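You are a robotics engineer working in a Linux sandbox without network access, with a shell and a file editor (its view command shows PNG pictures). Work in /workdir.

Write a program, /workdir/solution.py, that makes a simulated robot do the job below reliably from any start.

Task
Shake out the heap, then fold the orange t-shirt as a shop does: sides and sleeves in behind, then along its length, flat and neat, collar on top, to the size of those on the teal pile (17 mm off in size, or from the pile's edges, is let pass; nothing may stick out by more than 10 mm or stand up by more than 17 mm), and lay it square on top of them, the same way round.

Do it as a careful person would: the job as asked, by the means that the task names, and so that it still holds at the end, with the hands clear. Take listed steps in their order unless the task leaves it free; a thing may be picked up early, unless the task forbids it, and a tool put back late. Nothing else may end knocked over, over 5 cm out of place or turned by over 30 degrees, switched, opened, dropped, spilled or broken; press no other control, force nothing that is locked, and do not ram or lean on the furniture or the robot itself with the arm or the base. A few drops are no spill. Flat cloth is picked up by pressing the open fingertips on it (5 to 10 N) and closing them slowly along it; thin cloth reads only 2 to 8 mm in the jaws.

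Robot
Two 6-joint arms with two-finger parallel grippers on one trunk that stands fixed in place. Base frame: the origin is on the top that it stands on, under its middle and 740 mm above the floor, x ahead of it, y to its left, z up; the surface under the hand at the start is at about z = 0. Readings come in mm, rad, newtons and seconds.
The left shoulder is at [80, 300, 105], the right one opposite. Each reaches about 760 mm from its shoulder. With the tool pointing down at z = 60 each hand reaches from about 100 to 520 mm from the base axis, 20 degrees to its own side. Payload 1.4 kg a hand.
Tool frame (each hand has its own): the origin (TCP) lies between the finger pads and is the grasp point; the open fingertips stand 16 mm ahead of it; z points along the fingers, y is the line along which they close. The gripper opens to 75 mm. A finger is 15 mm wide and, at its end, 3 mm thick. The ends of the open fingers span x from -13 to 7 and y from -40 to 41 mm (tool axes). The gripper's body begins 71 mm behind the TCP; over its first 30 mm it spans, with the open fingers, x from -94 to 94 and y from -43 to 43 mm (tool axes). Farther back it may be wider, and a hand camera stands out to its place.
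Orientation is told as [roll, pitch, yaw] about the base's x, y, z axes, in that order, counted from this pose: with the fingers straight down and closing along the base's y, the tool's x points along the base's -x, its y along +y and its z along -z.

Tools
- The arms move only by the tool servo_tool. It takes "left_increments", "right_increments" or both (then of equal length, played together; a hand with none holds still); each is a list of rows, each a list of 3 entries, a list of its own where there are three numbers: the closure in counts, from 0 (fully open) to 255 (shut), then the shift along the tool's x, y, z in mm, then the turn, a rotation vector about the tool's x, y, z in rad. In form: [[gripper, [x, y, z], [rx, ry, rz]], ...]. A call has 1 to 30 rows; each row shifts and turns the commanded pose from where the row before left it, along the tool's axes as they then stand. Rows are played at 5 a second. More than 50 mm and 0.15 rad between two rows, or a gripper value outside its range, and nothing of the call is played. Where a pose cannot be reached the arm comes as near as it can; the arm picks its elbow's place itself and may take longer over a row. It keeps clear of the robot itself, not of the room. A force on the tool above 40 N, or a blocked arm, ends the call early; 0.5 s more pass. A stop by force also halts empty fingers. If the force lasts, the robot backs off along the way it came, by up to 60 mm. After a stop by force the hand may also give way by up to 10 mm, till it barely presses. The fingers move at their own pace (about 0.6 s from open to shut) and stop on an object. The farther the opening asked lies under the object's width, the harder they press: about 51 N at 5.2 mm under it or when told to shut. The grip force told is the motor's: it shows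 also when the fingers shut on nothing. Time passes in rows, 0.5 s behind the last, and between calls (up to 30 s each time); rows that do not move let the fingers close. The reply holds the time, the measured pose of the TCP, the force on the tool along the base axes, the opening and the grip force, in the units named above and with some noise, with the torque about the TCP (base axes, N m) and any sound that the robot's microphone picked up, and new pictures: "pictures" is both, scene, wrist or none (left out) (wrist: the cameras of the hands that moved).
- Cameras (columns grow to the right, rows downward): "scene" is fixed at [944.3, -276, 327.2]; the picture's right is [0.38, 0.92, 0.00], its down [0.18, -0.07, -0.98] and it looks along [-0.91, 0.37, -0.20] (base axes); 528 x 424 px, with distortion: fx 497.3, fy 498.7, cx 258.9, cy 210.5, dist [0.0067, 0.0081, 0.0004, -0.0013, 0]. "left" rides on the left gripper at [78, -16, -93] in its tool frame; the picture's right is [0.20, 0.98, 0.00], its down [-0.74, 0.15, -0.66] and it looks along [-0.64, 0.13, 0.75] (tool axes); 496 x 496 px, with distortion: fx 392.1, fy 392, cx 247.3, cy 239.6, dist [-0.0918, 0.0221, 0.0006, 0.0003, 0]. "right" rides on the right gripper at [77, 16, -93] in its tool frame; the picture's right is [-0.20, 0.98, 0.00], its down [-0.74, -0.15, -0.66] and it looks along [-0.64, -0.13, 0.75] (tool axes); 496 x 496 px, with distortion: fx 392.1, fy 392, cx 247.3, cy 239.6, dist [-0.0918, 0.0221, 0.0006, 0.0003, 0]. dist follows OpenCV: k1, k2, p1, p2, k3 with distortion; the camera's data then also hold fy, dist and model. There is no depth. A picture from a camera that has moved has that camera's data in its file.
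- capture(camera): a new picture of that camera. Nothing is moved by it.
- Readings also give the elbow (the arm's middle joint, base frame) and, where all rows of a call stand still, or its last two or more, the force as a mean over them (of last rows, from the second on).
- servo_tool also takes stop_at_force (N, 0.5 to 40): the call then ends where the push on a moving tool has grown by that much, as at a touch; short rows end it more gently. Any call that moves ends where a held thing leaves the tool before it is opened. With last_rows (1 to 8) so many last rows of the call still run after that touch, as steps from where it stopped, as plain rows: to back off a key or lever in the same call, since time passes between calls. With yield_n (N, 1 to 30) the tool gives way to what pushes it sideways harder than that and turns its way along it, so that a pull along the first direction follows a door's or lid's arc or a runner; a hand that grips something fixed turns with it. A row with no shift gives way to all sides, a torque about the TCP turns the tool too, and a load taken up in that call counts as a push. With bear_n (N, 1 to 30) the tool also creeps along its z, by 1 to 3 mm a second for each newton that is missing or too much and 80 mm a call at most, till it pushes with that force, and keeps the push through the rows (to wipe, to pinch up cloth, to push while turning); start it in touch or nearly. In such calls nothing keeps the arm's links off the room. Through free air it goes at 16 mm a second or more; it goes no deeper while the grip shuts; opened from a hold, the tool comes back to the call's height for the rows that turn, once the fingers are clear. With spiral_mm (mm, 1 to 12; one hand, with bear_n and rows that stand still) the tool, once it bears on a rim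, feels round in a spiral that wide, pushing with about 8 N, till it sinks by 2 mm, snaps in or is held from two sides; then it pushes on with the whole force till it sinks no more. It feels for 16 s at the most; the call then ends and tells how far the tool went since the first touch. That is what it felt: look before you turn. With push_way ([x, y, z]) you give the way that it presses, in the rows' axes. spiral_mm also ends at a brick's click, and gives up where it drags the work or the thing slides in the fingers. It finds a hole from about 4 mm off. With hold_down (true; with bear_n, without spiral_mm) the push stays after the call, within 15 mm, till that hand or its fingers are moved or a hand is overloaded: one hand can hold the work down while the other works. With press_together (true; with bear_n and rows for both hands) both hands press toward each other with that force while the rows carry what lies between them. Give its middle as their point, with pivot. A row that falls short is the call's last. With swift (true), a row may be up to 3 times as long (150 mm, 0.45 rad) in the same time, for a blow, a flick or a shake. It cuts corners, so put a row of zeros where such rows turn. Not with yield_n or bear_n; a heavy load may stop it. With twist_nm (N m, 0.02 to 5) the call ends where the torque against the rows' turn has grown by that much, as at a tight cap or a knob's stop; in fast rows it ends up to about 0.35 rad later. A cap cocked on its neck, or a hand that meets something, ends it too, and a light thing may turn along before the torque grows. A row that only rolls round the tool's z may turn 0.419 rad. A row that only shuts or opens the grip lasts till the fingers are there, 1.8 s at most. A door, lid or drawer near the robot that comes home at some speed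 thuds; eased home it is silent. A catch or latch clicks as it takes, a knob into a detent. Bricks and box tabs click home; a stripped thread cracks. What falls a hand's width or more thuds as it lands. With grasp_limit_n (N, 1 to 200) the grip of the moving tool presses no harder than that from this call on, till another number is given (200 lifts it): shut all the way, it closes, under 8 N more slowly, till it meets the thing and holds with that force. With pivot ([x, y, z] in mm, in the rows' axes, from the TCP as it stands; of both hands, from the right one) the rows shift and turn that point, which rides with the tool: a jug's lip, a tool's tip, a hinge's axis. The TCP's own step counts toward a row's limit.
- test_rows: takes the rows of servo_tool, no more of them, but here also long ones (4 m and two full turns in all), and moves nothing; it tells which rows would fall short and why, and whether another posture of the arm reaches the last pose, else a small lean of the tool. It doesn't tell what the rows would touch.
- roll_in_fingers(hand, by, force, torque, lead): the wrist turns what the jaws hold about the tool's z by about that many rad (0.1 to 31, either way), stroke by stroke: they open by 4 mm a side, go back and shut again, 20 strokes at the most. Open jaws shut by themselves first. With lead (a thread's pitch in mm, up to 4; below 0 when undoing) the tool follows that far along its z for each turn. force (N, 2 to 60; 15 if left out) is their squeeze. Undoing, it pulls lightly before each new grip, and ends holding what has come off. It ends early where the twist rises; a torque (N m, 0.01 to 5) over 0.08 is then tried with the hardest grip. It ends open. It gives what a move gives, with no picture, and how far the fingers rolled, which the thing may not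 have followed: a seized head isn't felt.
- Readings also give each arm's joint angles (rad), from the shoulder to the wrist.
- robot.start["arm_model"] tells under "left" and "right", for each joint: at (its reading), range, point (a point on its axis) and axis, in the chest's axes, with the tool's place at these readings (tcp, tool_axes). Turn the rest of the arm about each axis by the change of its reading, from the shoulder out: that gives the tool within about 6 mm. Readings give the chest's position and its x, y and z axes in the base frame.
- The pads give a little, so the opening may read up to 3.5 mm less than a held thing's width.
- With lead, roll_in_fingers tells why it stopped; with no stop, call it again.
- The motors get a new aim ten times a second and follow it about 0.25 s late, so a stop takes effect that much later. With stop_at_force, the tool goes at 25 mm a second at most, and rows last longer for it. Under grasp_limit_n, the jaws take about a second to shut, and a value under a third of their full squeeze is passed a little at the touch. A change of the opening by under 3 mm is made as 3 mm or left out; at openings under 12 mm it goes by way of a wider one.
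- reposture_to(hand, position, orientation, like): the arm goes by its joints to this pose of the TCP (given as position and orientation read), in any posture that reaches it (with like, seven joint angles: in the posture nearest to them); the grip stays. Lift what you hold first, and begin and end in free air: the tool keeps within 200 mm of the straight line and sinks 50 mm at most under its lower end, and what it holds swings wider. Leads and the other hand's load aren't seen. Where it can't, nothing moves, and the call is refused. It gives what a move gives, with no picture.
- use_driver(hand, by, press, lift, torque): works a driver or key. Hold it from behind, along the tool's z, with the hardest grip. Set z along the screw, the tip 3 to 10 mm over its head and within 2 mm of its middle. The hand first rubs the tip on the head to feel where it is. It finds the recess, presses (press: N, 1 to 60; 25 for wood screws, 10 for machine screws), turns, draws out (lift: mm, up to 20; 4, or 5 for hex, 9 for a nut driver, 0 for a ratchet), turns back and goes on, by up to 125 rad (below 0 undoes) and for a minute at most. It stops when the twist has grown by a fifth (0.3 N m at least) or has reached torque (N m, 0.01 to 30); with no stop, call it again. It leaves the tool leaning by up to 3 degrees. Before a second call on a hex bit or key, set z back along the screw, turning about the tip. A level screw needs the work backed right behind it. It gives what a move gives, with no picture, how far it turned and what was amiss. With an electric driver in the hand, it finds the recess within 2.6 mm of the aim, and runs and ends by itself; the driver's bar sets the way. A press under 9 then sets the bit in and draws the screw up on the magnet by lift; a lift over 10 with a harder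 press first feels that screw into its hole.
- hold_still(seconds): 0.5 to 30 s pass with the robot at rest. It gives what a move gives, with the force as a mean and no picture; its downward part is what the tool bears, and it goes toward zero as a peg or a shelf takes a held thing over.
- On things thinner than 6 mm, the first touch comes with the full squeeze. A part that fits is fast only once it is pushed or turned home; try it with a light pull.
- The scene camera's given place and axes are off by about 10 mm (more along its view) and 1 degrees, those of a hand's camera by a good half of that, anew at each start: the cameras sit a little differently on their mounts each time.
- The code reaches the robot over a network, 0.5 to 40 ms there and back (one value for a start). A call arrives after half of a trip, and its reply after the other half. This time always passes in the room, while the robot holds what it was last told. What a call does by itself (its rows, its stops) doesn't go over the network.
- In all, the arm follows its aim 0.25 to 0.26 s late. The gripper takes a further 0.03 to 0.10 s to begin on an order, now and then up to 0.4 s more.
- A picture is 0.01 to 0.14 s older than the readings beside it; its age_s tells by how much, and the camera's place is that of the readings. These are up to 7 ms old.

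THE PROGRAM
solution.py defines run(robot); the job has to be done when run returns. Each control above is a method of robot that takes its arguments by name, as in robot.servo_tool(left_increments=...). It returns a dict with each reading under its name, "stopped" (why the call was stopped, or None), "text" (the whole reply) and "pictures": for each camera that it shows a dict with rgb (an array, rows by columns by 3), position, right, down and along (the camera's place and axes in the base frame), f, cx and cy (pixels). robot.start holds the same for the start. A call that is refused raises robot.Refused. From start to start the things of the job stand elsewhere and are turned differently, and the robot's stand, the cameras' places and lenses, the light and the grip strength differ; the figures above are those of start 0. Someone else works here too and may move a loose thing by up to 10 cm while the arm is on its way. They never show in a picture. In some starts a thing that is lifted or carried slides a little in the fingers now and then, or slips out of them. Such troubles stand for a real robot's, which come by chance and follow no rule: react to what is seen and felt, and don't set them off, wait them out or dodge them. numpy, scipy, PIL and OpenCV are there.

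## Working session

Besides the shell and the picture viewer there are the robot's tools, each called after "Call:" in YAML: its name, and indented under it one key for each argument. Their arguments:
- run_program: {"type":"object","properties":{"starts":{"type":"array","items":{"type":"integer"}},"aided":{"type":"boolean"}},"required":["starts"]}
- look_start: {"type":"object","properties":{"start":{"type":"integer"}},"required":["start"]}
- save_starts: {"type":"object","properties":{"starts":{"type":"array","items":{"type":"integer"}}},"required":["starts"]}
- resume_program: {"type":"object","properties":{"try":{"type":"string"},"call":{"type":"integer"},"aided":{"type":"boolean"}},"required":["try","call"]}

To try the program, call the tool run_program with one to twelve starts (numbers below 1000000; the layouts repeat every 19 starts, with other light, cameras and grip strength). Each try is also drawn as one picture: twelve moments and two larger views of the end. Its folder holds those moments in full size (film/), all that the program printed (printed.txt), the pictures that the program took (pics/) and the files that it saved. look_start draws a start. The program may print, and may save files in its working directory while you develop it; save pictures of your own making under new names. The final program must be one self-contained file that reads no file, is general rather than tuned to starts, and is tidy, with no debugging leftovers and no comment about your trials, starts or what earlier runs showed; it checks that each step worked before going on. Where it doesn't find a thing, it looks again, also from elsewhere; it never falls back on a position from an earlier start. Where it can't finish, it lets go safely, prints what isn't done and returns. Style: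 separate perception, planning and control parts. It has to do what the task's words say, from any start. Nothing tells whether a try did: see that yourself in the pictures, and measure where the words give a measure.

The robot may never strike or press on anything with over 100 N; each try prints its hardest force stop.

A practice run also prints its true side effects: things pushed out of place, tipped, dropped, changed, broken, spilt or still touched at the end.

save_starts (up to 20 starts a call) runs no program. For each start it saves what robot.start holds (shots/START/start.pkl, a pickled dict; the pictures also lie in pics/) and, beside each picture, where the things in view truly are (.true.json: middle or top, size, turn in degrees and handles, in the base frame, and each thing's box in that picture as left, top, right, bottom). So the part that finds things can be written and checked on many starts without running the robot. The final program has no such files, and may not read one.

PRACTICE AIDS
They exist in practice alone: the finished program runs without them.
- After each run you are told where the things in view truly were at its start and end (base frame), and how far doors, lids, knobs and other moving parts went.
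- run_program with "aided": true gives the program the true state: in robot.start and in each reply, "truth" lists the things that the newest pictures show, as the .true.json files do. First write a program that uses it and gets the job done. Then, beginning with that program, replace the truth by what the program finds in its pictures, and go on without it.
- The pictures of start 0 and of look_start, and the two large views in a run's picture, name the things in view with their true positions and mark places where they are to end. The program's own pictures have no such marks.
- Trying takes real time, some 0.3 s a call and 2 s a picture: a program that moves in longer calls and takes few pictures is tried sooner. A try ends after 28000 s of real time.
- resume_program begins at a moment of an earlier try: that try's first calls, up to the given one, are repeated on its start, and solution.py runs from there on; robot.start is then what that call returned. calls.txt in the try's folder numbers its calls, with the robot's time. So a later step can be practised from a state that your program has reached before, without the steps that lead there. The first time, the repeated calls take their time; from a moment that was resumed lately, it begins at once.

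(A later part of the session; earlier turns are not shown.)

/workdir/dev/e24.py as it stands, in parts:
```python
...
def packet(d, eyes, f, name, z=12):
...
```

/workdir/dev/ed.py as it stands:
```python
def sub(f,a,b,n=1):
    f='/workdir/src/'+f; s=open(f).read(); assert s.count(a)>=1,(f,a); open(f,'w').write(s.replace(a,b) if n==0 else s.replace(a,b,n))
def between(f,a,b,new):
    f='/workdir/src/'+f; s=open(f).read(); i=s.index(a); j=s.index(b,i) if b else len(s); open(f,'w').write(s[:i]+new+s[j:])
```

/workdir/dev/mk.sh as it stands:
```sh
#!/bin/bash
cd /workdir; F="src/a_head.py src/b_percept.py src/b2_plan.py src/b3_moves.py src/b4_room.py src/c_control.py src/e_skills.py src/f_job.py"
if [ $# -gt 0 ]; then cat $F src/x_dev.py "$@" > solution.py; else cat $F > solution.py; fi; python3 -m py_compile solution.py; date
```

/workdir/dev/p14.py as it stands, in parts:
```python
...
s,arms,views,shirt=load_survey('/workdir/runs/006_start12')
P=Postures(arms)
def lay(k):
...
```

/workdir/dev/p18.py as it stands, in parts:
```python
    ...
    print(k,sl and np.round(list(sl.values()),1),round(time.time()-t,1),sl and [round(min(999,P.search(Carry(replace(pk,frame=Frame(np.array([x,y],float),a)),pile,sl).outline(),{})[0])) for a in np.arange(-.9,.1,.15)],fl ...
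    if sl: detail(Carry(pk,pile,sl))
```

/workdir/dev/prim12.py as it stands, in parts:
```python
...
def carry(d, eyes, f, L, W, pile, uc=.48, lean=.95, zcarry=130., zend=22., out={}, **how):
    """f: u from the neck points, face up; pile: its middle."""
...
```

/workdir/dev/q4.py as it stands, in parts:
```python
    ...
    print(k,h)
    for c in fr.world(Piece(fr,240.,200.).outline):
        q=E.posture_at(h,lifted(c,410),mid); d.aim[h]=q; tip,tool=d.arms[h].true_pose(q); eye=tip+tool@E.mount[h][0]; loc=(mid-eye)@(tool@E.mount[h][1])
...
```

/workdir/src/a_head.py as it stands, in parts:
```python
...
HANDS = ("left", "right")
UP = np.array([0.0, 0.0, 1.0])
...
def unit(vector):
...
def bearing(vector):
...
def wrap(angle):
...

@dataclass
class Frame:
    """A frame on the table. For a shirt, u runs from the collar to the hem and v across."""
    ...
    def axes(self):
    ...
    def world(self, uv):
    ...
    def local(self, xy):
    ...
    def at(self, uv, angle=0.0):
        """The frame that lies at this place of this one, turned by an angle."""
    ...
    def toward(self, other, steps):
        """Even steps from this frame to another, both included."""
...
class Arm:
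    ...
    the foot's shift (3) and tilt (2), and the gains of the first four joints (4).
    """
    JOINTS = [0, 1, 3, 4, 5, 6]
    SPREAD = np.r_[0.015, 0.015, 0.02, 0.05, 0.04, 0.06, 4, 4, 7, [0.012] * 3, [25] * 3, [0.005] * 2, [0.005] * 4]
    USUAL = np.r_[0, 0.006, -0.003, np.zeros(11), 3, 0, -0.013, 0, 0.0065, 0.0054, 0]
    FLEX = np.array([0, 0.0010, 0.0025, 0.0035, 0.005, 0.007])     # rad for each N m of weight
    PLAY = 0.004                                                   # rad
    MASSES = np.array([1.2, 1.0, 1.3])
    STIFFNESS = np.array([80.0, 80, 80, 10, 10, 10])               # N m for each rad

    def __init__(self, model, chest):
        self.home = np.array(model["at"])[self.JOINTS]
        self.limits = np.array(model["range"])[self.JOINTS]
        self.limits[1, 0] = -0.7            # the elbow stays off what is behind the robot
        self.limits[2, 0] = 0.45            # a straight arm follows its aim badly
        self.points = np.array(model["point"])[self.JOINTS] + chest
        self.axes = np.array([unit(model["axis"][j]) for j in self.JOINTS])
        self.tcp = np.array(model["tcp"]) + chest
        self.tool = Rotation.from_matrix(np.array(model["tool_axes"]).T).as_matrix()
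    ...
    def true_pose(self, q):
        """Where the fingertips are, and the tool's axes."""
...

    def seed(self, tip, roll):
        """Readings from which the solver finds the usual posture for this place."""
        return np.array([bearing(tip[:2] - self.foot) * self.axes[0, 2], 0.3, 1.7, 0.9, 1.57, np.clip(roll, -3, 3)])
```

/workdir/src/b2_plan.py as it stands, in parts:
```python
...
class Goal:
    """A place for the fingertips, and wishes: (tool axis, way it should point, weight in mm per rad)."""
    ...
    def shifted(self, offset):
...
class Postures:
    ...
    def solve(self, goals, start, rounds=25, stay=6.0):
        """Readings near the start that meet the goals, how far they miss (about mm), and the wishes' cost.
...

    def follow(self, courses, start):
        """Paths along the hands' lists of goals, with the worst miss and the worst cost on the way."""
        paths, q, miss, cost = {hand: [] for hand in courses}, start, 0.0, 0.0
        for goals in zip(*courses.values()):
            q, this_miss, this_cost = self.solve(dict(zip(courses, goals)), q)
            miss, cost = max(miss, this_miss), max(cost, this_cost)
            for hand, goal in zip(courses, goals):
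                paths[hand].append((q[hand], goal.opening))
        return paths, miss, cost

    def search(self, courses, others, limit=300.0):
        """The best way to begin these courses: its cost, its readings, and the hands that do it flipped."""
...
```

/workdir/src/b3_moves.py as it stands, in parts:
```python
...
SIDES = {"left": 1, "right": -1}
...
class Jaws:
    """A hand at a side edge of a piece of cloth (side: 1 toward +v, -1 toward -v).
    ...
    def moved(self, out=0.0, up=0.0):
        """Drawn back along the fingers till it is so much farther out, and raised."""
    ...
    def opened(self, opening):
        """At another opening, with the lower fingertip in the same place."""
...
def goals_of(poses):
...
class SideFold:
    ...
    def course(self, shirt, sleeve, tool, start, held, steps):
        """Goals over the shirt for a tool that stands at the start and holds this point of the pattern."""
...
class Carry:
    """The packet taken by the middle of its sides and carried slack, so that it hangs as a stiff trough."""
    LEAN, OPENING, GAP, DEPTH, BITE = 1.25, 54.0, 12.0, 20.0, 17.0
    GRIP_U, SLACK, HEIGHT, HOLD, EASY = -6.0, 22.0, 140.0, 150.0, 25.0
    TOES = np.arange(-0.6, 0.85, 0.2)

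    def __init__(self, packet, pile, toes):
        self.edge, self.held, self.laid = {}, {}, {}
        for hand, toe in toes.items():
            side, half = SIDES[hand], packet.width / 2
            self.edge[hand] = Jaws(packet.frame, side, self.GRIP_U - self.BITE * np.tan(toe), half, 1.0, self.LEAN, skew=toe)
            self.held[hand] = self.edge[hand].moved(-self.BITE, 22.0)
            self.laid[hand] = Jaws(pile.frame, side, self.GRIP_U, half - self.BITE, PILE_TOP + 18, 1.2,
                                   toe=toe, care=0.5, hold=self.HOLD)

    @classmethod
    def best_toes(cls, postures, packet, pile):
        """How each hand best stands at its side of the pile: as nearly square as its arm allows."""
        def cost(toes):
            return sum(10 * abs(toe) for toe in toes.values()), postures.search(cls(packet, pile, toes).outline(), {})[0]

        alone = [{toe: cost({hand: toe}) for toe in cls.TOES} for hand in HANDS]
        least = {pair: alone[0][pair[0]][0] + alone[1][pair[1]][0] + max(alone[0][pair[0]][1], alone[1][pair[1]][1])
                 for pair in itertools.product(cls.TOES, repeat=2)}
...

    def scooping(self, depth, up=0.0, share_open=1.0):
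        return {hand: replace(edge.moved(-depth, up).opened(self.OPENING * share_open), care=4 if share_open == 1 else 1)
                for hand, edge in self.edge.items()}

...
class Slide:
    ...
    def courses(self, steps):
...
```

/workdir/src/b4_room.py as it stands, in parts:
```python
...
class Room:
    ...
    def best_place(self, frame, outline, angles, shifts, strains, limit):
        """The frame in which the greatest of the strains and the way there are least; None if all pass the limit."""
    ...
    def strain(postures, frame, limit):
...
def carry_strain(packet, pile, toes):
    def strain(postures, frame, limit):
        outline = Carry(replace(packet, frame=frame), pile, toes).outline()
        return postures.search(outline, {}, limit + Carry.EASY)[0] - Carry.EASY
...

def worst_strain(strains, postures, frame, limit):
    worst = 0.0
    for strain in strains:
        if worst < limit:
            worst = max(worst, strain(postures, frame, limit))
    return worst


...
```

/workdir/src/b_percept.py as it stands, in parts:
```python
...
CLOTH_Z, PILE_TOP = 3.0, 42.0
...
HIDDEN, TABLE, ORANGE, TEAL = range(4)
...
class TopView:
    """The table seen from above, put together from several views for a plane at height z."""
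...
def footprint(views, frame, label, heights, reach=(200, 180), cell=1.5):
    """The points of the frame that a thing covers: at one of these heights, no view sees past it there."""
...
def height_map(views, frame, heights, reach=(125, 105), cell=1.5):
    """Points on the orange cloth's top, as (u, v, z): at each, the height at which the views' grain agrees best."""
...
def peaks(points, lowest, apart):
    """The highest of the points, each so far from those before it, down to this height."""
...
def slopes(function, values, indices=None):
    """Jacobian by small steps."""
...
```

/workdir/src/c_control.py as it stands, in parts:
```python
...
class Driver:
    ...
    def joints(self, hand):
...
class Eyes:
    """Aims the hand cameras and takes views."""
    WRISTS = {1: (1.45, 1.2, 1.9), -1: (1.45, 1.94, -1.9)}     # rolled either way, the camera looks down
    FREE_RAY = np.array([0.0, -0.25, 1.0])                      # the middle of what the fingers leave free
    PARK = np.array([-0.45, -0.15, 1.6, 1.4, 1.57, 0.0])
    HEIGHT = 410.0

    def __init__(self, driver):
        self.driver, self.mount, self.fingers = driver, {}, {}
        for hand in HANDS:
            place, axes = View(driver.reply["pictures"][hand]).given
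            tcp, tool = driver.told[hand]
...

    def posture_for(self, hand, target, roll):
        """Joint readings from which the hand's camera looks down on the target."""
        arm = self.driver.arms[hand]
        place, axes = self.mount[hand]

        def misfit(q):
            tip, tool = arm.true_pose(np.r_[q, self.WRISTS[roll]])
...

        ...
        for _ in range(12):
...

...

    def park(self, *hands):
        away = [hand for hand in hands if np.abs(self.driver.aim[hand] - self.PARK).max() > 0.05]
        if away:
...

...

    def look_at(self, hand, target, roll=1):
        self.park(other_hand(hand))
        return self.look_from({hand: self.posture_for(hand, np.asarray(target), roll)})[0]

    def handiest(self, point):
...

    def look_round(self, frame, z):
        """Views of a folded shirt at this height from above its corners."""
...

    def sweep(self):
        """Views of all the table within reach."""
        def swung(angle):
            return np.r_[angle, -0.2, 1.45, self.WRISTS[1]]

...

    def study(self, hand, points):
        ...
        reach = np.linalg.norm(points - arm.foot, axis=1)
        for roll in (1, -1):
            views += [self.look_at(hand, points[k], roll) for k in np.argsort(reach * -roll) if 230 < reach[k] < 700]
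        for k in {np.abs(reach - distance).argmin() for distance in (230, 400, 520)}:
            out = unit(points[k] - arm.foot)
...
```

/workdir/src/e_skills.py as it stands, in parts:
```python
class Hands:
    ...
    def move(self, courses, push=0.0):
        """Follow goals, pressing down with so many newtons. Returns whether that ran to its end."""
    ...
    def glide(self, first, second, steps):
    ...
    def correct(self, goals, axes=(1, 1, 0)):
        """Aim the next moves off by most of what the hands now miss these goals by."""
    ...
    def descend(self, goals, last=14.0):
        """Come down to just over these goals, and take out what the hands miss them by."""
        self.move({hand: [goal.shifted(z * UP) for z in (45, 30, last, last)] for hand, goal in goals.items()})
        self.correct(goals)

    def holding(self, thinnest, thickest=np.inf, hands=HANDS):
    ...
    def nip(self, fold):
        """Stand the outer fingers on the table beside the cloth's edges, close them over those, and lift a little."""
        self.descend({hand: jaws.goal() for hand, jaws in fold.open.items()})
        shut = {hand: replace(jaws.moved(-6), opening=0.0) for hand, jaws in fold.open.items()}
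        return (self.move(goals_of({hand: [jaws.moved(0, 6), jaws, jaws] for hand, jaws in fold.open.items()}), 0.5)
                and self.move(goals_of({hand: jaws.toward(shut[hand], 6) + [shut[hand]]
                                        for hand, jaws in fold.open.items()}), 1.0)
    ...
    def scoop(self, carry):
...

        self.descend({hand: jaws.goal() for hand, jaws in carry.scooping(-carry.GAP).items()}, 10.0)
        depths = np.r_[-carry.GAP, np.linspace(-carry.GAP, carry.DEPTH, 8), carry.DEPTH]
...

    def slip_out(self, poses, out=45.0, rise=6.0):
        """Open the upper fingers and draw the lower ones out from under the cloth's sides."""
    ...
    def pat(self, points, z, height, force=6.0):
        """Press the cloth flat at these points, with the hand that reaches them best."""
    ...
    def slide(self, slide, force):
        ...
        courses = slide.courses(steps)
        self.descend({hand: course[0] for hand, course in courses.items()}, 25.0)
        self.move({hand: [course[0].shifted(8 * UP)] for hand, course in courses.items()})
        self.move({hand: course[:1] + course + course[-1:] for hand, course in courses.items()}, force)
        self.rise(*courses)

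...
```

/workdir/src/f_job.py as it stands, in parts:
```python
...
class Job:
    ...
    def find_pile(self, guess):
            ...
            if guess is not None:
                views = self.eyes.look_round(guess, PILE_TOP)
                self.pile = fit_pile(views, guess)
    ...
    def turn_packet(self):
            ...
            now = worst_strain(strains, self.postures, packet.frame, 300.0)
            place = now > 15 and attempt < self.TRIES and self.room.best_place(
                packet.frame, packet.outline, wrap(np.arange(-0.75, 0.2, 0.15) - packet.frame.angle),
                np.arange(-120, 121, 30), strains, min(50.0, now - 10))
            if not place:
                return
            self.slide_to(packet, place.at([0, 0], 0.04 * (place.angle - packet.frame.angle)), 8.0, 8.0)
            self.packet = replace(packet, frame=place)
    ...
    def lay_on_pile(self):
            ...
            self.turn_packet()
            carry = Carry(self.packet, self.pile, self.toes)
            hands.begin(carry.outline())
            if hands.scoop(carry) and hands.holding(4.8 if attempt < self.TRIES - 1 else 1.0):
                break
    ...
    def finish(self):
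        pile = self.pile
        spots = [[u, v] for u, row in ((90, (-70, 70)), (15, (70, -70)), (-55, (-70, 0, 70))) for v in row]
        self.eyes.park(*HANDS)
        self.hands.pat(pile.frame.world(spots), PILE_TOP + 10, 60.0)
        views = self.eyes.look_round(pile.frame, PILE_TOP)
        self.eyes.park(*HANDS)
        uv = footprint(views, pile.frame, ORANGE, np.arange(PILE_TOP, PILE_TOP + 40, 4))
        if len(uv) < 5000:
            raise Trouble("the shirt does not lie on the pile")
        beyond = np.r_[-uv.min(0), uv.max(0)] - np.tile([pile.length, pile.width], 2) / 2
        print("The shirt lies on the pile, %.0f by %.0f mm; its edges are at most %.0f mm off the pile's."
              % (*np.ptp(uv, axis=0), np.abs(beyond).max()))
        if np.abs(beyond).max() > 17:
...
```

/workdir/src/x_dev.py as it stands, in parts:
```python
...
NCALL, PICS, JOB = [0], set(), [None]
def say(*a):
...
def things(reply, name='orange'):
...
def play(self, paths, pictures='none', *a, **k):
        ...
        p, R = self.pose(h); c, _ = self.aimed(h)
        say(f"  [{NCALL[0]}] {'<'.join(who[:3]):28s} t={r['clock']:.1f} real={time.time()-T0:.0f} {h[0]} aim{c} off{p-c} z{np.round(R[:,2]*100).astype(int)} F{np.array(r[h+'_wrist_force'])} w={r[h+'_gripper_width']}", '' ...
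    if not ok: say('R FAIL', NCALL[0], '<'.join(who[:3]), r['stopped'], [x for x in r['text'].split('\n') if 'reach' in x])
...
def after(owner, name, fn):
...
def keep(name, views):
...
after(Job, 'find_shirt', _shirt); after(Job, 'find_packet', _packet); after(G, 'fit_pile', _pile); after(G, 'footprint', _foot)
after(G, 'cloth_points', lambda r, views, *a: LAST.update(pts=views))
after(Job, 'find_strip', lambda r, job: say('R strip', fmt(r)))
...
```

```bash
cd /workdir && cat > /tmp/ed1.py <<'E'
exec(open('/workdir/dev/ed.py').read())
between('c_control.py','    def posture_for(','    def park(','''    def posture_for(self, hand, target, wrist):
        """Joint readings, with the wrist's as given, from which the hand's camera looks down on the target."""
        arm, (place, axes) = self.driver.arms[hand], self.mount[hand]

        def misfit(q):
            tip, tool = arm.true_pose(np.r_[q, wrist])
            eye, ray = tip + tool @ place, tool @ axes @ self.FREE_RAY
            hit = eye[:2] - ray[:2] * eye[2] / min(ray[2], -0.2)
            return np.r_[hit - target, 2 * (eye[2] - self.HEIGHT), 3000 * (q[1] - np.clip(q[1], -0.42, 0.45))]

        q = np.array([bearing(target - arm.foot) * arm.axes[0, 2] - 0.35 * np.sign(wrist[2]), -0.2, 1.5])
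        for _ in range(12):
            residual, jacobian = slopes(misfit, q)
            q = q - np.clip(np.linalg.lstsq(jacobian, residual, rcond=None)[0], -0.25, 0.25)
        return self.driver.postures.cleared(hand, np.r_[q, wrist])

''')
sub('c_control.py',"""    WRISTS = {1: (1.45, 1.2, 1.9), -1: (1.45, 1.94, -1.9)}     # rolled either way, the camera looks down
""","""    WRISTS = (1.44, 1.2, 1.9), (1.44, 1.94, -1.9)               # rolled either way, the camera looks down
    ASLANT = (1.44, 0.85, 1.9), (1.2, 1.2, 1.9), (1.44, 1.55, 1.9)
""")
sub('c_control.py',"def look_at(self, hand, target, roll=1):","def look_at(self, hand, target, wrist=WRISTS[0]):")
sub('c_control.py',"np.asarray(target), roll)})[0]","np.asarray(target), wrist)})[0]")
sub('c_control.py',"np.r_[angle, -0.2, 1.45, self.WRISTS[1]]","np.r_[angle, -0.2, 1.45, self.WRISTS[0]]")
sub('c_control.py',"""        for roll in (1, -1):
            views += [self.look_at(hand, points[k], roll) for k in np.argsort(reach * -roll) if 230 < reach[k] < 700]
""","""        for wrist in self.WRISTS:
            views += [self.look_at(hand, points[k], wrist) for k in np.argsort(reach * -wrist[2]) if 230 < reach[k] < 700]
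""")
between('c_control.py','    def look_round(','    def sweep(','''    def look_round(self, middle):
        """Views of a folded shirt from three sides, and one from over its far end."""
        hand = self.handiest(middle)
        away = unit(middle - self.driver.arms[hand].foot)
        return ([self.look_at(hand, middle + 15 * away, wrist) for wrist in self.ASLANT]
                + [self.look_at(hand, middle + 150 * away)])

''')
sub('b2_plan.py',"    def follow(self, courses, start):",'''    def cleared(self, hand, q):
        """These readings, changed only as far as it takes to keep the arm clear."""
        goal = Goal(self.arms[hand].true_pose(q)[0], [], firm=(0.1, 0.1, 0.1))
        return self.solve({hand: goal}, {hand: q}, stay=40.0)[0][hand]

    def follow(self, courses, start):''')
sub('f_job.py',"self.eyes.look_round(guess, PILE_TOP)","self.eyes.look_round(guess.origin)")
sub('f_job.py',"self.eyes.look_round(pile.frame, PILE_TOP)","self.eyes.look_round(pile.frame.origin)")
E
python3 /tmp/ed1.py; python3 - <<'E'
s=open('/workdir/dev/q4.py').read()
i=s.index("    for c in fr.world")
s=s[:i]+'''    aw=unit(fr.origin-d.arms[h].foot)
    for w,o in [(w,15) for w in E.ASLANT]+[(E.WRISTS[0],150)]:
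        q=E.posture_for(h,fr.origin+o*aw,w); tip,tool=d.arms[h].true_pose(q); eye=tip+tool@E.mount[h][0]; loc=(mid-eye)@(tool@E.mount[h][1])
        print('  ',q,fr.local(eye).round(),eye[2].round(),(loc[:2]/loc[2]*392+[247,240]).round(),tip.round())
'''
open('/workdir/dev/q4.py','w').write(s)
E
python3 dev/q4.py
```

```text
19 left
   [-1.34 -0.42  1.82  1.44  0.85  1.9 ] [-106.   -8.] 409.0 [258. 149.] [248. 475. 275.]
   [-0.8  -0.42  1.81  1.2   1.2   1.9 ] [  2. -77.] 393.0 [280. 188.] [321. 428. 264.]
   [-0.34 -0.42  1.6   1.44  1.55  1.9 ] [  28. -185.] 403.0 [258. 166.] [314. 347. 288.]
   [-0.75  0.24  1.07  1.44  1.2   1.9 ] [93. 40.] 410.0 [358. 253.] [425. 505. 278.]
14 left
   [-0.8  -0.42  1.79  1.44  0.85  1.9 ] [-62.  75.] 410.0 [257. 147.] [323. 339. 276.]
   [-0.23 -0.42  1.77  1.2   1.2   1.9 ] [-60. -54.] 394.0 [280. 185.] [356. 260. 265.]
   [ 0.25 -0.42  1.54  1.44  1.55  1.9 ] [-142. -135.] 403.0 [258. 165.] [301. 197. 289.]
   [-0.18  0.26  1.    1.44  1.2   1.9 ] [ 90. -62.] 410.0 [363. 248.] [487. 269. 278.]
16 right
   [0.53 0.06 1.42 1.44 0.85 1.9 ] [-47. -96.] 410.0 [233. 145.] [263.  -1. 277.]
   [ 0.91 -0.42  1.76  1.2   1.2   1.9 ] [-151.   54.] 410.0 [252. 147.] [143. -12. 285.]
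   [ 1.23 -0.12  1.36  1.43  1.55  1.94] [-111.  125.] 404.0 [239. 132.] [123.  34. 288.]
   [0.97 0.45 0.79 1.44 1.2  1.9 ] [47. 54.] 410.0 [136. 246.] [230. 147. 280.]
12 left
   [-1.25  0.04  1.42  1.44  0.85  1.9 ] [-115.   34.] 410.0 [263. 145.] [315. 557. 277.]
   [-0.84 -0.39  1.71  1.2   1.2   1.9 ] [ -34. -129.] 410.0 [244. 148.] [334. 440. 281.]
   [-0.42 -0.12  1.3   1.44  1.55  1.9 ] [  51. -180.] 410.0 [245. 158.] [383. 392. 293.]
   [-0.77  0.45  0.77  1.44  1.2   1.9 ] [71. 26.] 412.0 [356. 242.] [470. 545. 280.]
3 right
   [0.4  0.01 1.5  1.44 0.85 1.9 ] [ -44. -106.] 410.0 [235. 144.] [278. -33. 278.]
   [ 0.78 -0.42  1.8   1.2   1.2   1.9 ] [-159.   18.] 407.0 [248. 151.] [168. -22. 282.]
   [ 1.17 -0.21  1.45  1.44  1.55  1.9 ] [-174.  107.] 410.0 [253. 156.] [118.  17. 295.]
   [0.85 0.42 0.88 1.44 1.2  1.9 ] [29. 57.] 410.0 [144. 252.] [267. 122. 281.]
13 left
   [-1.19 -0.42  1.91  1.44  0.85  1.9 ] [-55.  75.] 392.0 [282. 222.] [274. 443. 260.]
   [-0.64 -0.42  1.88  1.2   1.2   1.9 ] [ 40. -19.] 376.0 [326. 242.] [336. 381. 245.]
   [-0.2  -0.42  1.66  1.44  1.55  1.9 ] [  47. -128.] 387.0 [304. 196.] [315. 307. 268.]
   [-0.62 -0.03  1.39  1.44  1.2   1.9 ] [98. 37.] 410.0 [354. 257.] [390. 414. 277.]
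```

```bash
cd /workdir && sed -i 's/middle + 150 \* away/middle + 120 * away/' src/c_control.py && (python3 dev/p18.py 0 4 6 7 8 12 9 15 17 2 > /tmp/a.txt & python3 dev/p18.py 1 3 5 10 11 13 14 16 18 > /tmp/b.txt; wait; cat /tmp/a.txt /tmp/b.txt)
```

```text
0 [0.8 0. ] 5.1 [45, 39, 35, 33, 33, 33, 34]
     l 2/e0.01/l1.24 2/e0.01/l1.24 0/e0.00/l0.88 0/e0.00/l0.81 0/e0.00/l0.78 0/e0.00/l0.73 0/e0.01/l0.50 0/e0.02/l0.70 0/e0.47/l1.14
     r 2/e0.01/l1.24 2/e0.01/l1.24 0/e0.00/l0.94 0/e0.00/l0.84 0/e0.00/l0.84 0/e0.00/l0.90 0/e0.01/l1.25 0/e0.00/l1.16 0/e0.04/l1.18
4 [ 0.8 -0.4] 14.3 [88, 88, 88, 91, 136, 176, 177]
     l 3/e0.01/l1.24 3/e0.01/l1.24 0/e0.00/l0.88 0/e0.00/l0.81 0/e0.00/l0.75 0/e0.01/l0.56 2/e0.02/l0.19 5/e0.03/l0.45 0/e0.68/l1.11
     r 3/e0.18/l1.27 3/e0.11/l1.25 0/e0.01/l1.43 0/e0.00/l0.94 0/e0.00/l0.85 0/e0.00/l0.89 2/e0.08/l1.18 5/e0.19/l0.96 0/e0.27/l1.13
6 [0.6 0.2] 3.1 [31, 43, 41, 29, 29, 29, 29]
     l 2/e0.01/l1.24 2/e0.01/l1.24 1/e0.00/l0.88 0/e0.00/l0.80 0/e0.00/l0.79 0/e0.00/l0.77 0/e0.00/l0.75 0/e0.02/l0.96 0/e0.28/l1.16
     r 2/e0.01/l1.24 2/e0.01/l1.24 1/e0.00/l1.22 0/e0.00/l0.90 0/e0.00/l0.86 0/e0.00/l0.90 0/e0.01/l1.26 0/e0.00/l1.17 0/e0.05/l1.18
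7 [0.8 0. ] 3.0 [45, 39, 35, 31, 31, 31, 31]
     l 2/e0.01/l1.24 2/e0.01/l1.24 0/e0.00/l0.88 0/e0.00/l0.81 0/e0.00/l0.78 0/e0.00/l0.74 0/e0.01/l0.63 0/e0.02/l0.81 0/e0.37/l1.15
     r 2/e0.01/l1.24 2/e0.01/l1.24 0/e0.00/l0.94 0/e0.00/l0.84 0/e0.00/l0.84 0/e0.00/l0.90 0/e0.01/l1.29 0/e0.00/l1.17 0/e0.05/l1.18
8 [0.8 0. ] 3.0 [45, 40, 37, 36, 36, 37, 37]
     l 2/e0.01/l1.24 2/e0.01/l1.24 1/e0.00/l0.88 0/e0.00/l0.81 0/e0.00/l0.77 0/e0.00/l0.73 0/e0.01/l0.42 0/e0.03/l0.60 0/e0.50/l1.15
     r 2/e0.01/l1.24 2/e0.01/l1.24 1/e0.00/l1.31 0/e0.00/l0.92 0/e0.00/l0.86 0/e0.00/l0.90 0/e0.00/l1.25 0/e0.00/l1.16 0/e0.02/l1.17
12 None 0.7 None
9 [0.  0.2] 2.2 [110, 82, 64, 64, 35, 38, 60]
     l 2/e0.01/l1.24 2/e0.01/l1.24 2/e0.00/l0.84 0/e0.00/l0.79 0/e0.00/l0.78 0/e0.03/l0.54 0/e0.04/l0.30 0/e0.02/l0.77 0/e0.53/l1.08
     r 2/e0.14/l1.23 2/e0.02/l1.24 2/e0.01/l1.39 0/e0.00/l0.92 0/e0.01/l0.97 0/e0.01/l1.11 0/e0.01/l1.23 0/e0.00/l1.25 0/e0.06/l1.24
15 [0.  0.2] 2.8 [110, 82, 74, 67, 35, 36, 60]
     l 2/e0.01/l1.24 2/e0.01/l1.24 2/e0.00/l0.84 0/e0.00/l0.79 0/e0.00/l0.79 0/e0.01/l0.69 0/e0.05/l0.46 0/e0.02/l0.89 0/e0.38/l1.12
     r 2/e0.15/l1.22 2/e0.02/l1.24 2/e0.00/l1.36 0/e0.00/l0.92 0/e0.01/l1.02 0/e0.01/l1.15 0/e0.01/l1.26 0/e0.00/l1.28 0/e0.08/l1.25
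17 [0.8 0. ] 2.7 [45, 39, 35, 31, 31, 32, 32]
     l 2/e0.01/l1.24 2/e0.01/l1.24 1/e0.00/l0.88 0/e0.00/l0.81 0/e0.00/l0.78 0/e0.00/l0.74 0/e0.01/l0.57 0/e0.02/l0.78 0/e0.41/l1.15
     r 2/e0.01/l1.24 2/e0.01/l1.24 1/e0.00/l1.31 0/e0.00/l0.91 0/e0.00/l0.85 0/e0.00/l0.87 0/e0.00/l1.02 0/e0.00/l1.13 0/e0.02/l1.18
2 [0.8 0. ] 2.9 [45, 39, 35, 29, 29, 29, 30]
     l 2/e0.01/l1.24 2/e0.01/l1.24 0/e0.00/l0.88 0/e0.00/l0.81 0/e0.00/l0.79 0/e0.00/l0.75 0/e0.01/l0.64 0/e0.02/l0.85 0/e0.36/l1.15
     r 2/e0.01/l1.24 2/e0.01/l1.24 0/e0.00/l0.94 0/e0.00/l0.83 0/e0.00/l0.83 0/e0.00/l0.87 0/e0.00/l1.02 0/e0.00/l1.13 0/e0.03/l1.18
1 [ 0.8 -0.2] 3.1 [36, 35, 44, 32, 24, 27, 25]
     l 3/e0.06/l1.21 2/e0.01/l1.24 0/e0.00/l0.88 0/e0.00/l0.81 0/e0.00/l0.80 0/e0.00/l0.76 0/e0.00/l0.75 0/e0.01/l1.00 0/e0.25/l1.16
     r 3/e0.01/l1.24 2/e0.01/l1.24 0/e0.00/l0.94 0/e0.00/l0.83 0/e0.00/l0.82 0/e0.00/l0.85 0/e0.00/l0.94 0/e0.00/l1.12 0/e0.03/l1.18
3 [0.4 0. ] 2.9 [999, 41, 43, 41, 29, 29, 40]
     l 2/e0.02/l1.24 2/e0.02/l1.24 0/e0.01/l1.18 0/e0.00/l0.87 0/e0.00/l0.80 0/e0.00/l0.80 1/e0.08/l0.93 0/e0.01/l1.16 0/e0.30/l0.95
     r 2/e0.01/l1.24 2/e0.01/l1.24 0/e0.00/l0.84 0/e0.00/l0.80 0/e0.00/l0.80 0/e0.00/l0.80 1/e0.00/l0.81 0/e0.00/l1.17 0/e0.10/l1.19
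5 [0.4 0. ] 2.5 [50, 38, 46, 25, 25, 25, 26]
     l 2/e0.01/l1.24 2/e0.01/l1.24 0/e0.00/l0.86 0/e0.00/l0.80 0/e0.00/l0.79 0/e0.00/l0.78 0/e0.00/l0.73 0/e0.01/l0.97 0/e0.32/l1.14
     r 2/e0.01/l1.24 2/e0.01/l1.24 0/e0.00/l0.94 0/e0.00/l0.84 0/e0.00/l0.83 0/e0.00/l0.87 0/e0.01/l1.04 0/e0.00/l1.13 0/e0.05/l1.18
10 [ 0.8 -0.4] 8.3 [34, 34, 34, 34, 34, 34, 36]
     l 2/e0.01/l1.24 2/e0.01/l1.24 0/e0.00/l0.87 0/e0.00/l0.81 0/e0.00/l0.78 0/e0.00/l0.74 0/e0.01/l0.42 0/e0.02/l0.68 0/e0.52/l1.13
     r 2/e0.02/l1.24 2/e0.01/l1.24 0/e0.00/l0.92 0/e0.00/l0.81 0/e0.00/l0.81 0/e0.00/l0.83 0/e0.00/l0.91 0/e0.00/l1.13 0/e0.03/l1.18
11 [0. 0.] 3.3 [93, 81, 62, 37, 37, 40, 40]
     l 2/e0.02/l1.24 2/e0.01/l1.24 2/e0.02/l0.88 0/e0.00/l0.78 0/e0.00/l0.79 0/e0.01/l0.71 0/e0.05/l0.51 0/e0.02/l0.92 0/e0.34/l1.13
     r 2/e0.04/l1.24 2/e0.02/l1.24 2/e0.00/l1.41 0/e0.00/l1.05 0/e0.02/l1.09 0/e0.01/l1.18 0/e0.01/l1.27 0/e0.01/l1.31 0/e0.11/l1.25
13 [0.8 0. ] 3.8 [45, 39, 35, 26, 27, 27, 27]
     l 2/e0.01/l1.24 2/e0.01/l1.24 0/e0.00/l0.88 0/e0.00/l0.81 0/e0.00/l0.79 0/e0.00/l0.75 0/e0.01/l0.66 0/e0.01/l0.92 0/e0.33/l1.14
     r 2/e0.01/l1.24 2/e0.01/l1.24 0/e0.00/l0.94 0/e0.00/l0.83 0/e0.00/l0.82 0/e0.00/l0.84 0/e0.00/l0.90 0/e0.00/l1.13 0/e0.02/l1.18
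14 [0.2 0. ] 2.6 [83, 84, 78, 66, 77, 92, 149]
     l 5/e0.08/l1.17 2/e0.01/l1.24 0/e0.00/l0.84 0/e0.00/l0.80 0/e0.00/l0.79 0/e0.00/l0.79 0/e0.00/l0.79 0/e0.00/l1.16 0/e0.16/l1.17
     r 5/e0.01/l1.24 2/e0.01/l1.24 0/e0.00/l0.94 0/e0.00/l0.84 0/e0.00/l0.83 0/e0.00/l0.86 0/e0.01/l0.98 0/e0.00/l1.12 0/e0.04/l1.19
16 [-0.4  0. ] 4.7 [999, 174, 142, 87, 67, 49, 47]
     l 1/e0.25/l1.26 1/e0.22/l1.26 1/e0.15/l1.50 0/e0.00/l0.87 0/e0.00/l0.71 0/e0.00/l0.74 1/e0.01/l0.31 0/e0.02/l0.23 0/e0.69/l0.87
     r 1/e0.01/l1.24 1/e0.01/l1.24 1/e0.00/l0.87 0/e0.00/l0.80 0/e0.01/l0.76 0/e0.04/l0.65 1/e0.12/l0.49 0/e0.05/l0.82 0/e0.31/l1.16
18 [0.4 0. ] 3.6 [57, 48, 50, 43, 38, 38, 35]
     l 2/e0.02/l1.24 2/e0.02/l1.24 0/e0.01/l1.18 0/e0.00/l0.88 0/e0.00/l0.80 0/e0.00/l0.80 0/e0.00/l0.77 1/e0.01/l0.68 1/e0.24/l0.57
     r 2/e0.01/l1.24 2/e0.01/l1.24 0/e0.00/l0.84 0/e0.00/l0.80 0/e0.00/l0.80 0/e0.00/l0.81 0/e0.00/l0.81 1/e0.00/l1.18 1/e0.09/l1.19
```

```bash
cd /workdir && cat > dev/q5.py <<'E'
exec(open('/workdir/dev/p14.py').read())
np.set_printoptions(precision=2)
sh,pile=lay(12); a=arms['right']; print(a.errors[12:15])
for z in (60,100,140):
  for v in (115,100,90,80,70,50):
    j=Jaws(pile.frame,-1,0,v,z,1.2,toe=0.0,care=.5,hold=150); g=j.goal()
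    q,m,c=P.solve({'right':g},{'right':np.r_[bearing(g.tip[:2]-a.foot)*a.axes[0,2],1.3,.6,0,1.57,1.57]},60,stay=1)
    q2,m2,c2=P.solve({'right':g},{'right':np.r_[bearing(g.tip[:2]-a.foot)*a.axes[0,2],1.3,.6,0,1.57,-1.57]},60,stay=1)
    if c2<c: q,m,c=q2,m2,c2
    tip,tool=a.true_pose(q['right']); print(z,v,round(np.linalg.norm(g.tip[:2]-a.foot)),round(np.linalg.norm(tip[:2]-a.foot)),round(m,1),round(c,1),q['right'],np.arccos(-tool[2,2]).round(2))
E
python3 dev/q5.py
```

```text
[15.14 -1.25  0.58]
60 115 765 765 0.0 0.5 [ 1.07  1.31  0.55 -0.02  1.39  1.54] 1.22
60 100 780 780 0.2 6.6 [ 1.08  1.4   0.55 -0.29  1.4   1.57] 1.39
60 90 790 788 3.1 17.8 [ 1.11  1.47  0.55 -0.5   1.5   1.6 ] 1.53
60 80 800 793 12.0 31.2 [ 1.14  1.47  0.55 -0.51  1.63  1.6 ] 1.54
60 70 810 795 25.2 41.2 [ 1.16  1.46  0.54 -0.47  1.73  1.63] 1.51
60 50 830 795 58.6 41.8 [ 1.17  1.48  0.54 -0.53  1.73  1.63] 1.55
100 115 765 765 0.0 1.9 [ 1.07  1.25  0.55 -0.01  1.39  1.55] 1.26
100 100 780 780 0.3 7.5 [ 1.08  1.33  0.55 -0.25  1.39  1.58] 1.42
100 90 790 788 2.5 16.2 [ 1.1   1.4   0.55 -0.44  1.48  1.6 ] 1.55
100 80 800 793 10.9 29.5 [ 1.13  1.42  0.55 -0.52  1.61  1.6 ] 1.6
100 70 810 785 42.4 17.7 [ 1.12  1.33  0.53 -0.2   1.53  1.55] 1.39
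100 50 830 790 76.0 29.8 [ 1.13  1.53  0.48 -0.69  1.59  1.61] 1.73
140 115 765 765 0.1 3.9 [ 1.07  1.2   0.55 -0.01  1.39  1.56] 1.31
140 100 780 780 0.3 9.6 [ 1.08  1.28  0.55 -0.27  1.4   1.59] 1.48
140 90 790 788 2.8 19.0 [ 1.1   1.36  0.55 -0.48  1.49  1.61] 1.62
140 80 800 793 11.8 29.7 [ 1.13  1.36  0.55 -0.47  1.61  1.6 ] 1.62
140 70 810 794 26.1 37.3 [ 1.15  1.38  0.54 -0.53  1.68  1.62] 1.65
140 50 830 795 58.1 39.0 [ 1.16  1.38  0.53 -0.5   1.7   1.64] 1.64
```

```bash
cd /workdir && cat > /tmp/ed1.py <<'E'
exec(open('/workdir/dev/ed.py').read())
sub('a_head.py',"""    STIFFNESS = np.array([80.0, 80, 80, 10, 10, 10])               # N m for each rad
""","""    STIFFNESS = np.array([80.0, 80, 80, 10, 10, 10])               # N m for each rad
    REACH = 781.0                                                  # of the fingertips, from the foot
""")
sub('a_head.py',"    def seed(self, tip, roll):",'''    def overreach(self, point):
        """The part of the way from the foot to this point that lies beyond the arm's reach."""
        way = point[:2] - self.foot - self.errors[12:14]
        return way * max(0.0, 1 - self.REACH / np.linalg.norm(way))

    def seed(self, tip, roll):''')
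between('b3_moves.py','    LEAN, OPENING, GAP, DEPTH, BITE','    @classmethod','''    LEAN, OPENING, GAP, BITE, CREEP = 1.25, 54.0, 12.0, 17.0, 3.0
    GRIP_U, SLACK, HEIGHT, HOLD, EASY = -6.0, 22.0, 140.0, 150.0, 25.0
    LEAD = np.array([6.0, -3.0])            # the packet settles short of where the hands lay it
    TOES = np.arange(-0.6, 0.85, 0.2)

    def __init__(self, arms, packet, pile, toes):
        self.arms, self.edge, self.bite, self.held, laid = arms, {}, {}, {}, {}
        target, half = pile.frame.at(self.LEAD), packet.width / 2
        for hand, toe in toes.items():
            side = SIDES[hand]
            short = np.linalg.norm(arms[hand].overreach(target.world([self.GRIP_U, side * (half - self.BITE)])))
            bite = self.bite[hand] = self.BITE - min(short, 5.0)
            self.edge[hand] = Jaws(packet.frame, side, self.GRIP_U - bite * np.tan(toe), half, 1.0, self.LEAN, skew=toe)
            self.held[hand] = self.edge[hand].moved(-bite, 22.0)
            laid[hand] = Jaws(target, side, self.GRIP_U, half - bite, PILE_TOP + 18, 1.2, toe=toe, care=0.5, hold=self.HOLD)
        self.laid = self.within_reach(laid)

''')
sub('b3_moves.py',"postures.search(cls(packet, pile, toes).outline(), {})[0]","postures.search(cls(postures.arms, packet, pile, toes).outline(), {})[0]")
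between('b3_moves.py','    def scooping(','@dataclass\nclass Slide','''    def within_reach(self, poses):
        """These poses, shifted together as far as it takes for both arms to reach them."""
        shift = sum(self.arms[hand].overreach(jaws.goal().tip) for hand, jaws in poses.items())
        return {hand: replace(jaws, frame=Frame(jaws.frame.origin - shift, jaws.frame.angle)) for hand, jaws in poses.items()}

    def scooping(self, share_in, up=0.0, share_open=1.0):
        """The hands on their way in from beside the packet to under it."""
        return {hand: replace(edge.moved(self.GAP - share_in * (self.GAP + self.bite[hand] + self.CREEP), up)
                              .opened(self.OPENING * share_open), care=4 if share_open == 1 else 1)
                for hand, edge in self.edge.items()}

    def slack(self, poses, z):
        return self.within_reach({hand: replace(jaws, z=z, v=jaws.v - self.SLACK, lean=0.8, toe=self.laid[hand].toe,
                                                skew=0.0, care=0.4, hold=self.HOLD) for hand, jaws in poses.items()})

    def outline(self):
        up, over = self.slack(self.held, self.HEIGHT), self.slack(self.laid, self.HEIGHT)
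        return goals_of({hand: [self.scooping(0)[hand], self.scooping(1)[hand], up[hand]]
                         + up[hand].toward(over[hand], 4) + [laid, replace(laid.moved(40, 10), hold=0.0)]
                         for hand, laid in self.laid.items()})


''')
sub('b4_room.py',"Carry(replace(packet, frame=frame), pile, toes)","Carry(postures.arms, replace(packet, frame=frame), pile, toes)")
sub('f_job.py',"Carry(self.packet, self.pile, self.toes)","Carry(self.driver.arms, self.packet, self.pile, self.toes)")
between('e_skills.py',"        self.descend({hand: jaws.goal() for hand, jaws in carry.scooping","    def slip_out(","""        going_in = [carry.scooping(share) for share in (0, *np.linspace(0, 1, 8), 1)]
        closing = [carry.scooping(1, 0, share) for share in (*np.linspace(1, 0, 8)[1:], 0)]
        return (self.descend({hand: jaws.goal() for hand, jaws in going_in[0].items()}, 10.0)
                and self.move(course(going_in), 0.5) and self.move(course(closing), 2.0)
                and self.glide(carry.scooping(1, 3, 0), carry.held, 4))

""")
sub('e_skills.py',"""        self.move({hand: [goal.shifted(z * UP) for z in (45, 30, last, last)] for hand, goal in goals.items()})
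        self.correct(goals)
""","""        arrived = self.move({hand: [goal.shifted(z * UP) for z in (45, 30, last, last)] for hand, goal in goals.items()})
        self.correct(goals)
        return arrived
""")
sub('e_skills.py',"""        self.descend({hand: jaws.goal() for hand, jaws in fold.open.items()})
        shut = {hand: replace(jaws.moved(-6), opening=0.0) for hand, jaws in fold.open.items()}
        return (self.move(""","""        shut = {hand: replace(jaws.moved(-6), opening=0.0) for hand, jaws in fold.open.items()}
        return (self.descend({hand: jaws.goal() for hand, jaws in fold.open.items()})
                and self.move(""")
sub('e_skills.py',"""        self.descend({hand: course[0] for hand, course in courses.items()}, 25.0)
        self.move({hand: [course[0].shifted(8 * UP)] for hand, course in courses.items()})
        self.move({hand: course[:1] + course + course[-1:] for hand, course in courses.items()}, force)
""","""        if (self.descend({hand: course[0] for hand, course in courses.items()}, 25.0)
                and self.move({hand: [course[0].shifted(8 * UP)] for hand, course in courses.items()})):
            self.move({hand: course[:1] + course + course[-1:] for hand, course in courses.items()}, force)
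""")
sub('f_job.py',"hands.holding(4.8 if","hands.holding(3.5 if")
sub('f_job.py',"0.04 * (place.angle","0.085 * (place.angle")
sub('f_job.py',"""            place = now > 15 and attempt < self.TRIES and self.room.best_place(
                packet.frame, packet.outline, wrap(np.arange(-0.75, 0.2, 0.15) - packet.frame.angle),
                np.arange(-120, 121, 30), strains, min(50.0, now - 10))
""","""            place = now > 25 and attempt < self.TRIES and self.room.best_place(
                packet.frame, packet.outline, wrap(np.arange(-0.75, 0.35, 0.15) - packet.frame.angle),
                np.arange(-120, 121, 30), [tolerant(strains[0], 0.1)], min(80.0, now - 15))
""")
sub('b4_room.py',"def worst_strain(",'''def tolerant(strain, angle):
    """The strain that is left if the cloth ends up turned by this much either way."""
    def either_way(postures, frame, limit):
        first = strain(postures, frame.at([0, 0], angle), limit)
        return first if first >= limit else max(first, strain(postures, frame.at([0, 0], -angle), limit))
    return either_way


def worst_strain(''')
between('f_job.py',"        spots = [[u, v] for u, row","        if len(uv) < 5000:","""        self.eyes.park(*HANDS)
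        for force in (6.0, 10.0, 14.0, None):
            views = self.eyes.look_round(pile.frame.origin)
            bumps = peaks(height_map(views, pile.frame, np.arange(PILE_TOP, PILE_TOP + 56, 1.5)), PILE_TOP + 28, 24.0)[:9]
            if len(bumps) == 0 or force is None:
                break
            self.hands.pat(pile.frame.world(bumps[:, :2]), PILE_TOP + 10, 60.0, force)
        self.eyes.park(*HANDS)
        uv = footprint(views, pile.frame, ORANGE, np.arange(PILE_TOP + 6, PILE_TOP + 30, 4))
""")
sub('x_dev.py',"""F{np.array(r[h+'_wrist_force'])} w=""","""F{np.array(r[h+'_wrist_force'])} e={self.joints(h)[2]:.2f} w=""")
sub('x_dev.py',"after(G, 'cloth_points'","""def _height(r, views, frame, zs):
    col = np.zeros((260, 230), np.uint8)
    for u, v, z in r: col[int(u + 130):int(u + 132), int(v + 115):int(v + 117)] = np.clip((z - zs[0] - 3) / 45 * 255, 1, 255)
    im = cv2.applyColorMap(col, cv2.COLORMAP_TURBO); im[col == 0] = 0
    cv2.imwrite('h%03d.png' % NCALL[0], np.vstack([TopView(views, frame, (-130, 130), (-115, 115), zs[0] + 22, 1.0).rgb[..., ::-1], im])); keep('h%03d' % NCALL[0], views)
    say('R   height', NCALL[0], len(r), len(r) and np.percentile(r[:, 2], [5, 50, 95, 99.5, 100]), peaks(r, 0, 24)[:3].round().astype(int).tolist(), 'true', [x['top_z'] for x in things(JOB[0].driver.reply)])
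after(G, 'height_map', _height)
after(G, 'cloth_points'""")
E
python3 /tmp/ed1.py; sed -i 's/Carry(replace/Carry(arms,replace/; s/Carry(pk/Carry(arms,pk/' dev/p18.py; python3 dev/p18.py 12 0; cat > dev/e27.py <<'E'
PICS |= set()
E
dev/mk.sh dev/e27.py
```

```text
12 [0.8 0. ] 3.6 [70, 44, 40, 38, 40, 40, 49]
     l 2/e0.01/l1.24 2/e0.01/l1.24 0/e0.00/l0.88 0/e0.00/l0.81 0/e0.00/l0.77 0/e0.00/l0.73 1/e0.01/l0.48 1/e0.03/l0.59 0/e0.48/l1.16
     r 2/e0.01/l1.24 2/e0.01/l1.24 0/e0.00/l0.94 0/e0.00/l0.84 0/e0.00/l0.85 0/e0.00/l0.93 1/e0.04/l1.56 1/e0.04/l1.48 0/e0.02/l1.20
0 [0.8 0. ] 3.8 [45, 39, 35, 33, 33, 33, 33]
     l 2/e0.01/l1.24 2/e0.01/l1.24 0/e0.00/l0.88 0/e0.00/l0.81 0/e0.00/l0.78 0/e0.00/l0.74 0/e0.01/l0.52 0/e0.02/l0.72 0/e0.44/l1.15
     r 2/e0.01/l1.24 2/e0.01/l1.24 0/e0.00/l0.94 0/e0.00/l0.84 0/e0.00/l0.84 0/e0.00/l0.90 0/e0.01/l1.24 0/e0.00/l1.16 0/e0.04/l1.18
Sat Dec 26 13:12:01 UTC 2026
```

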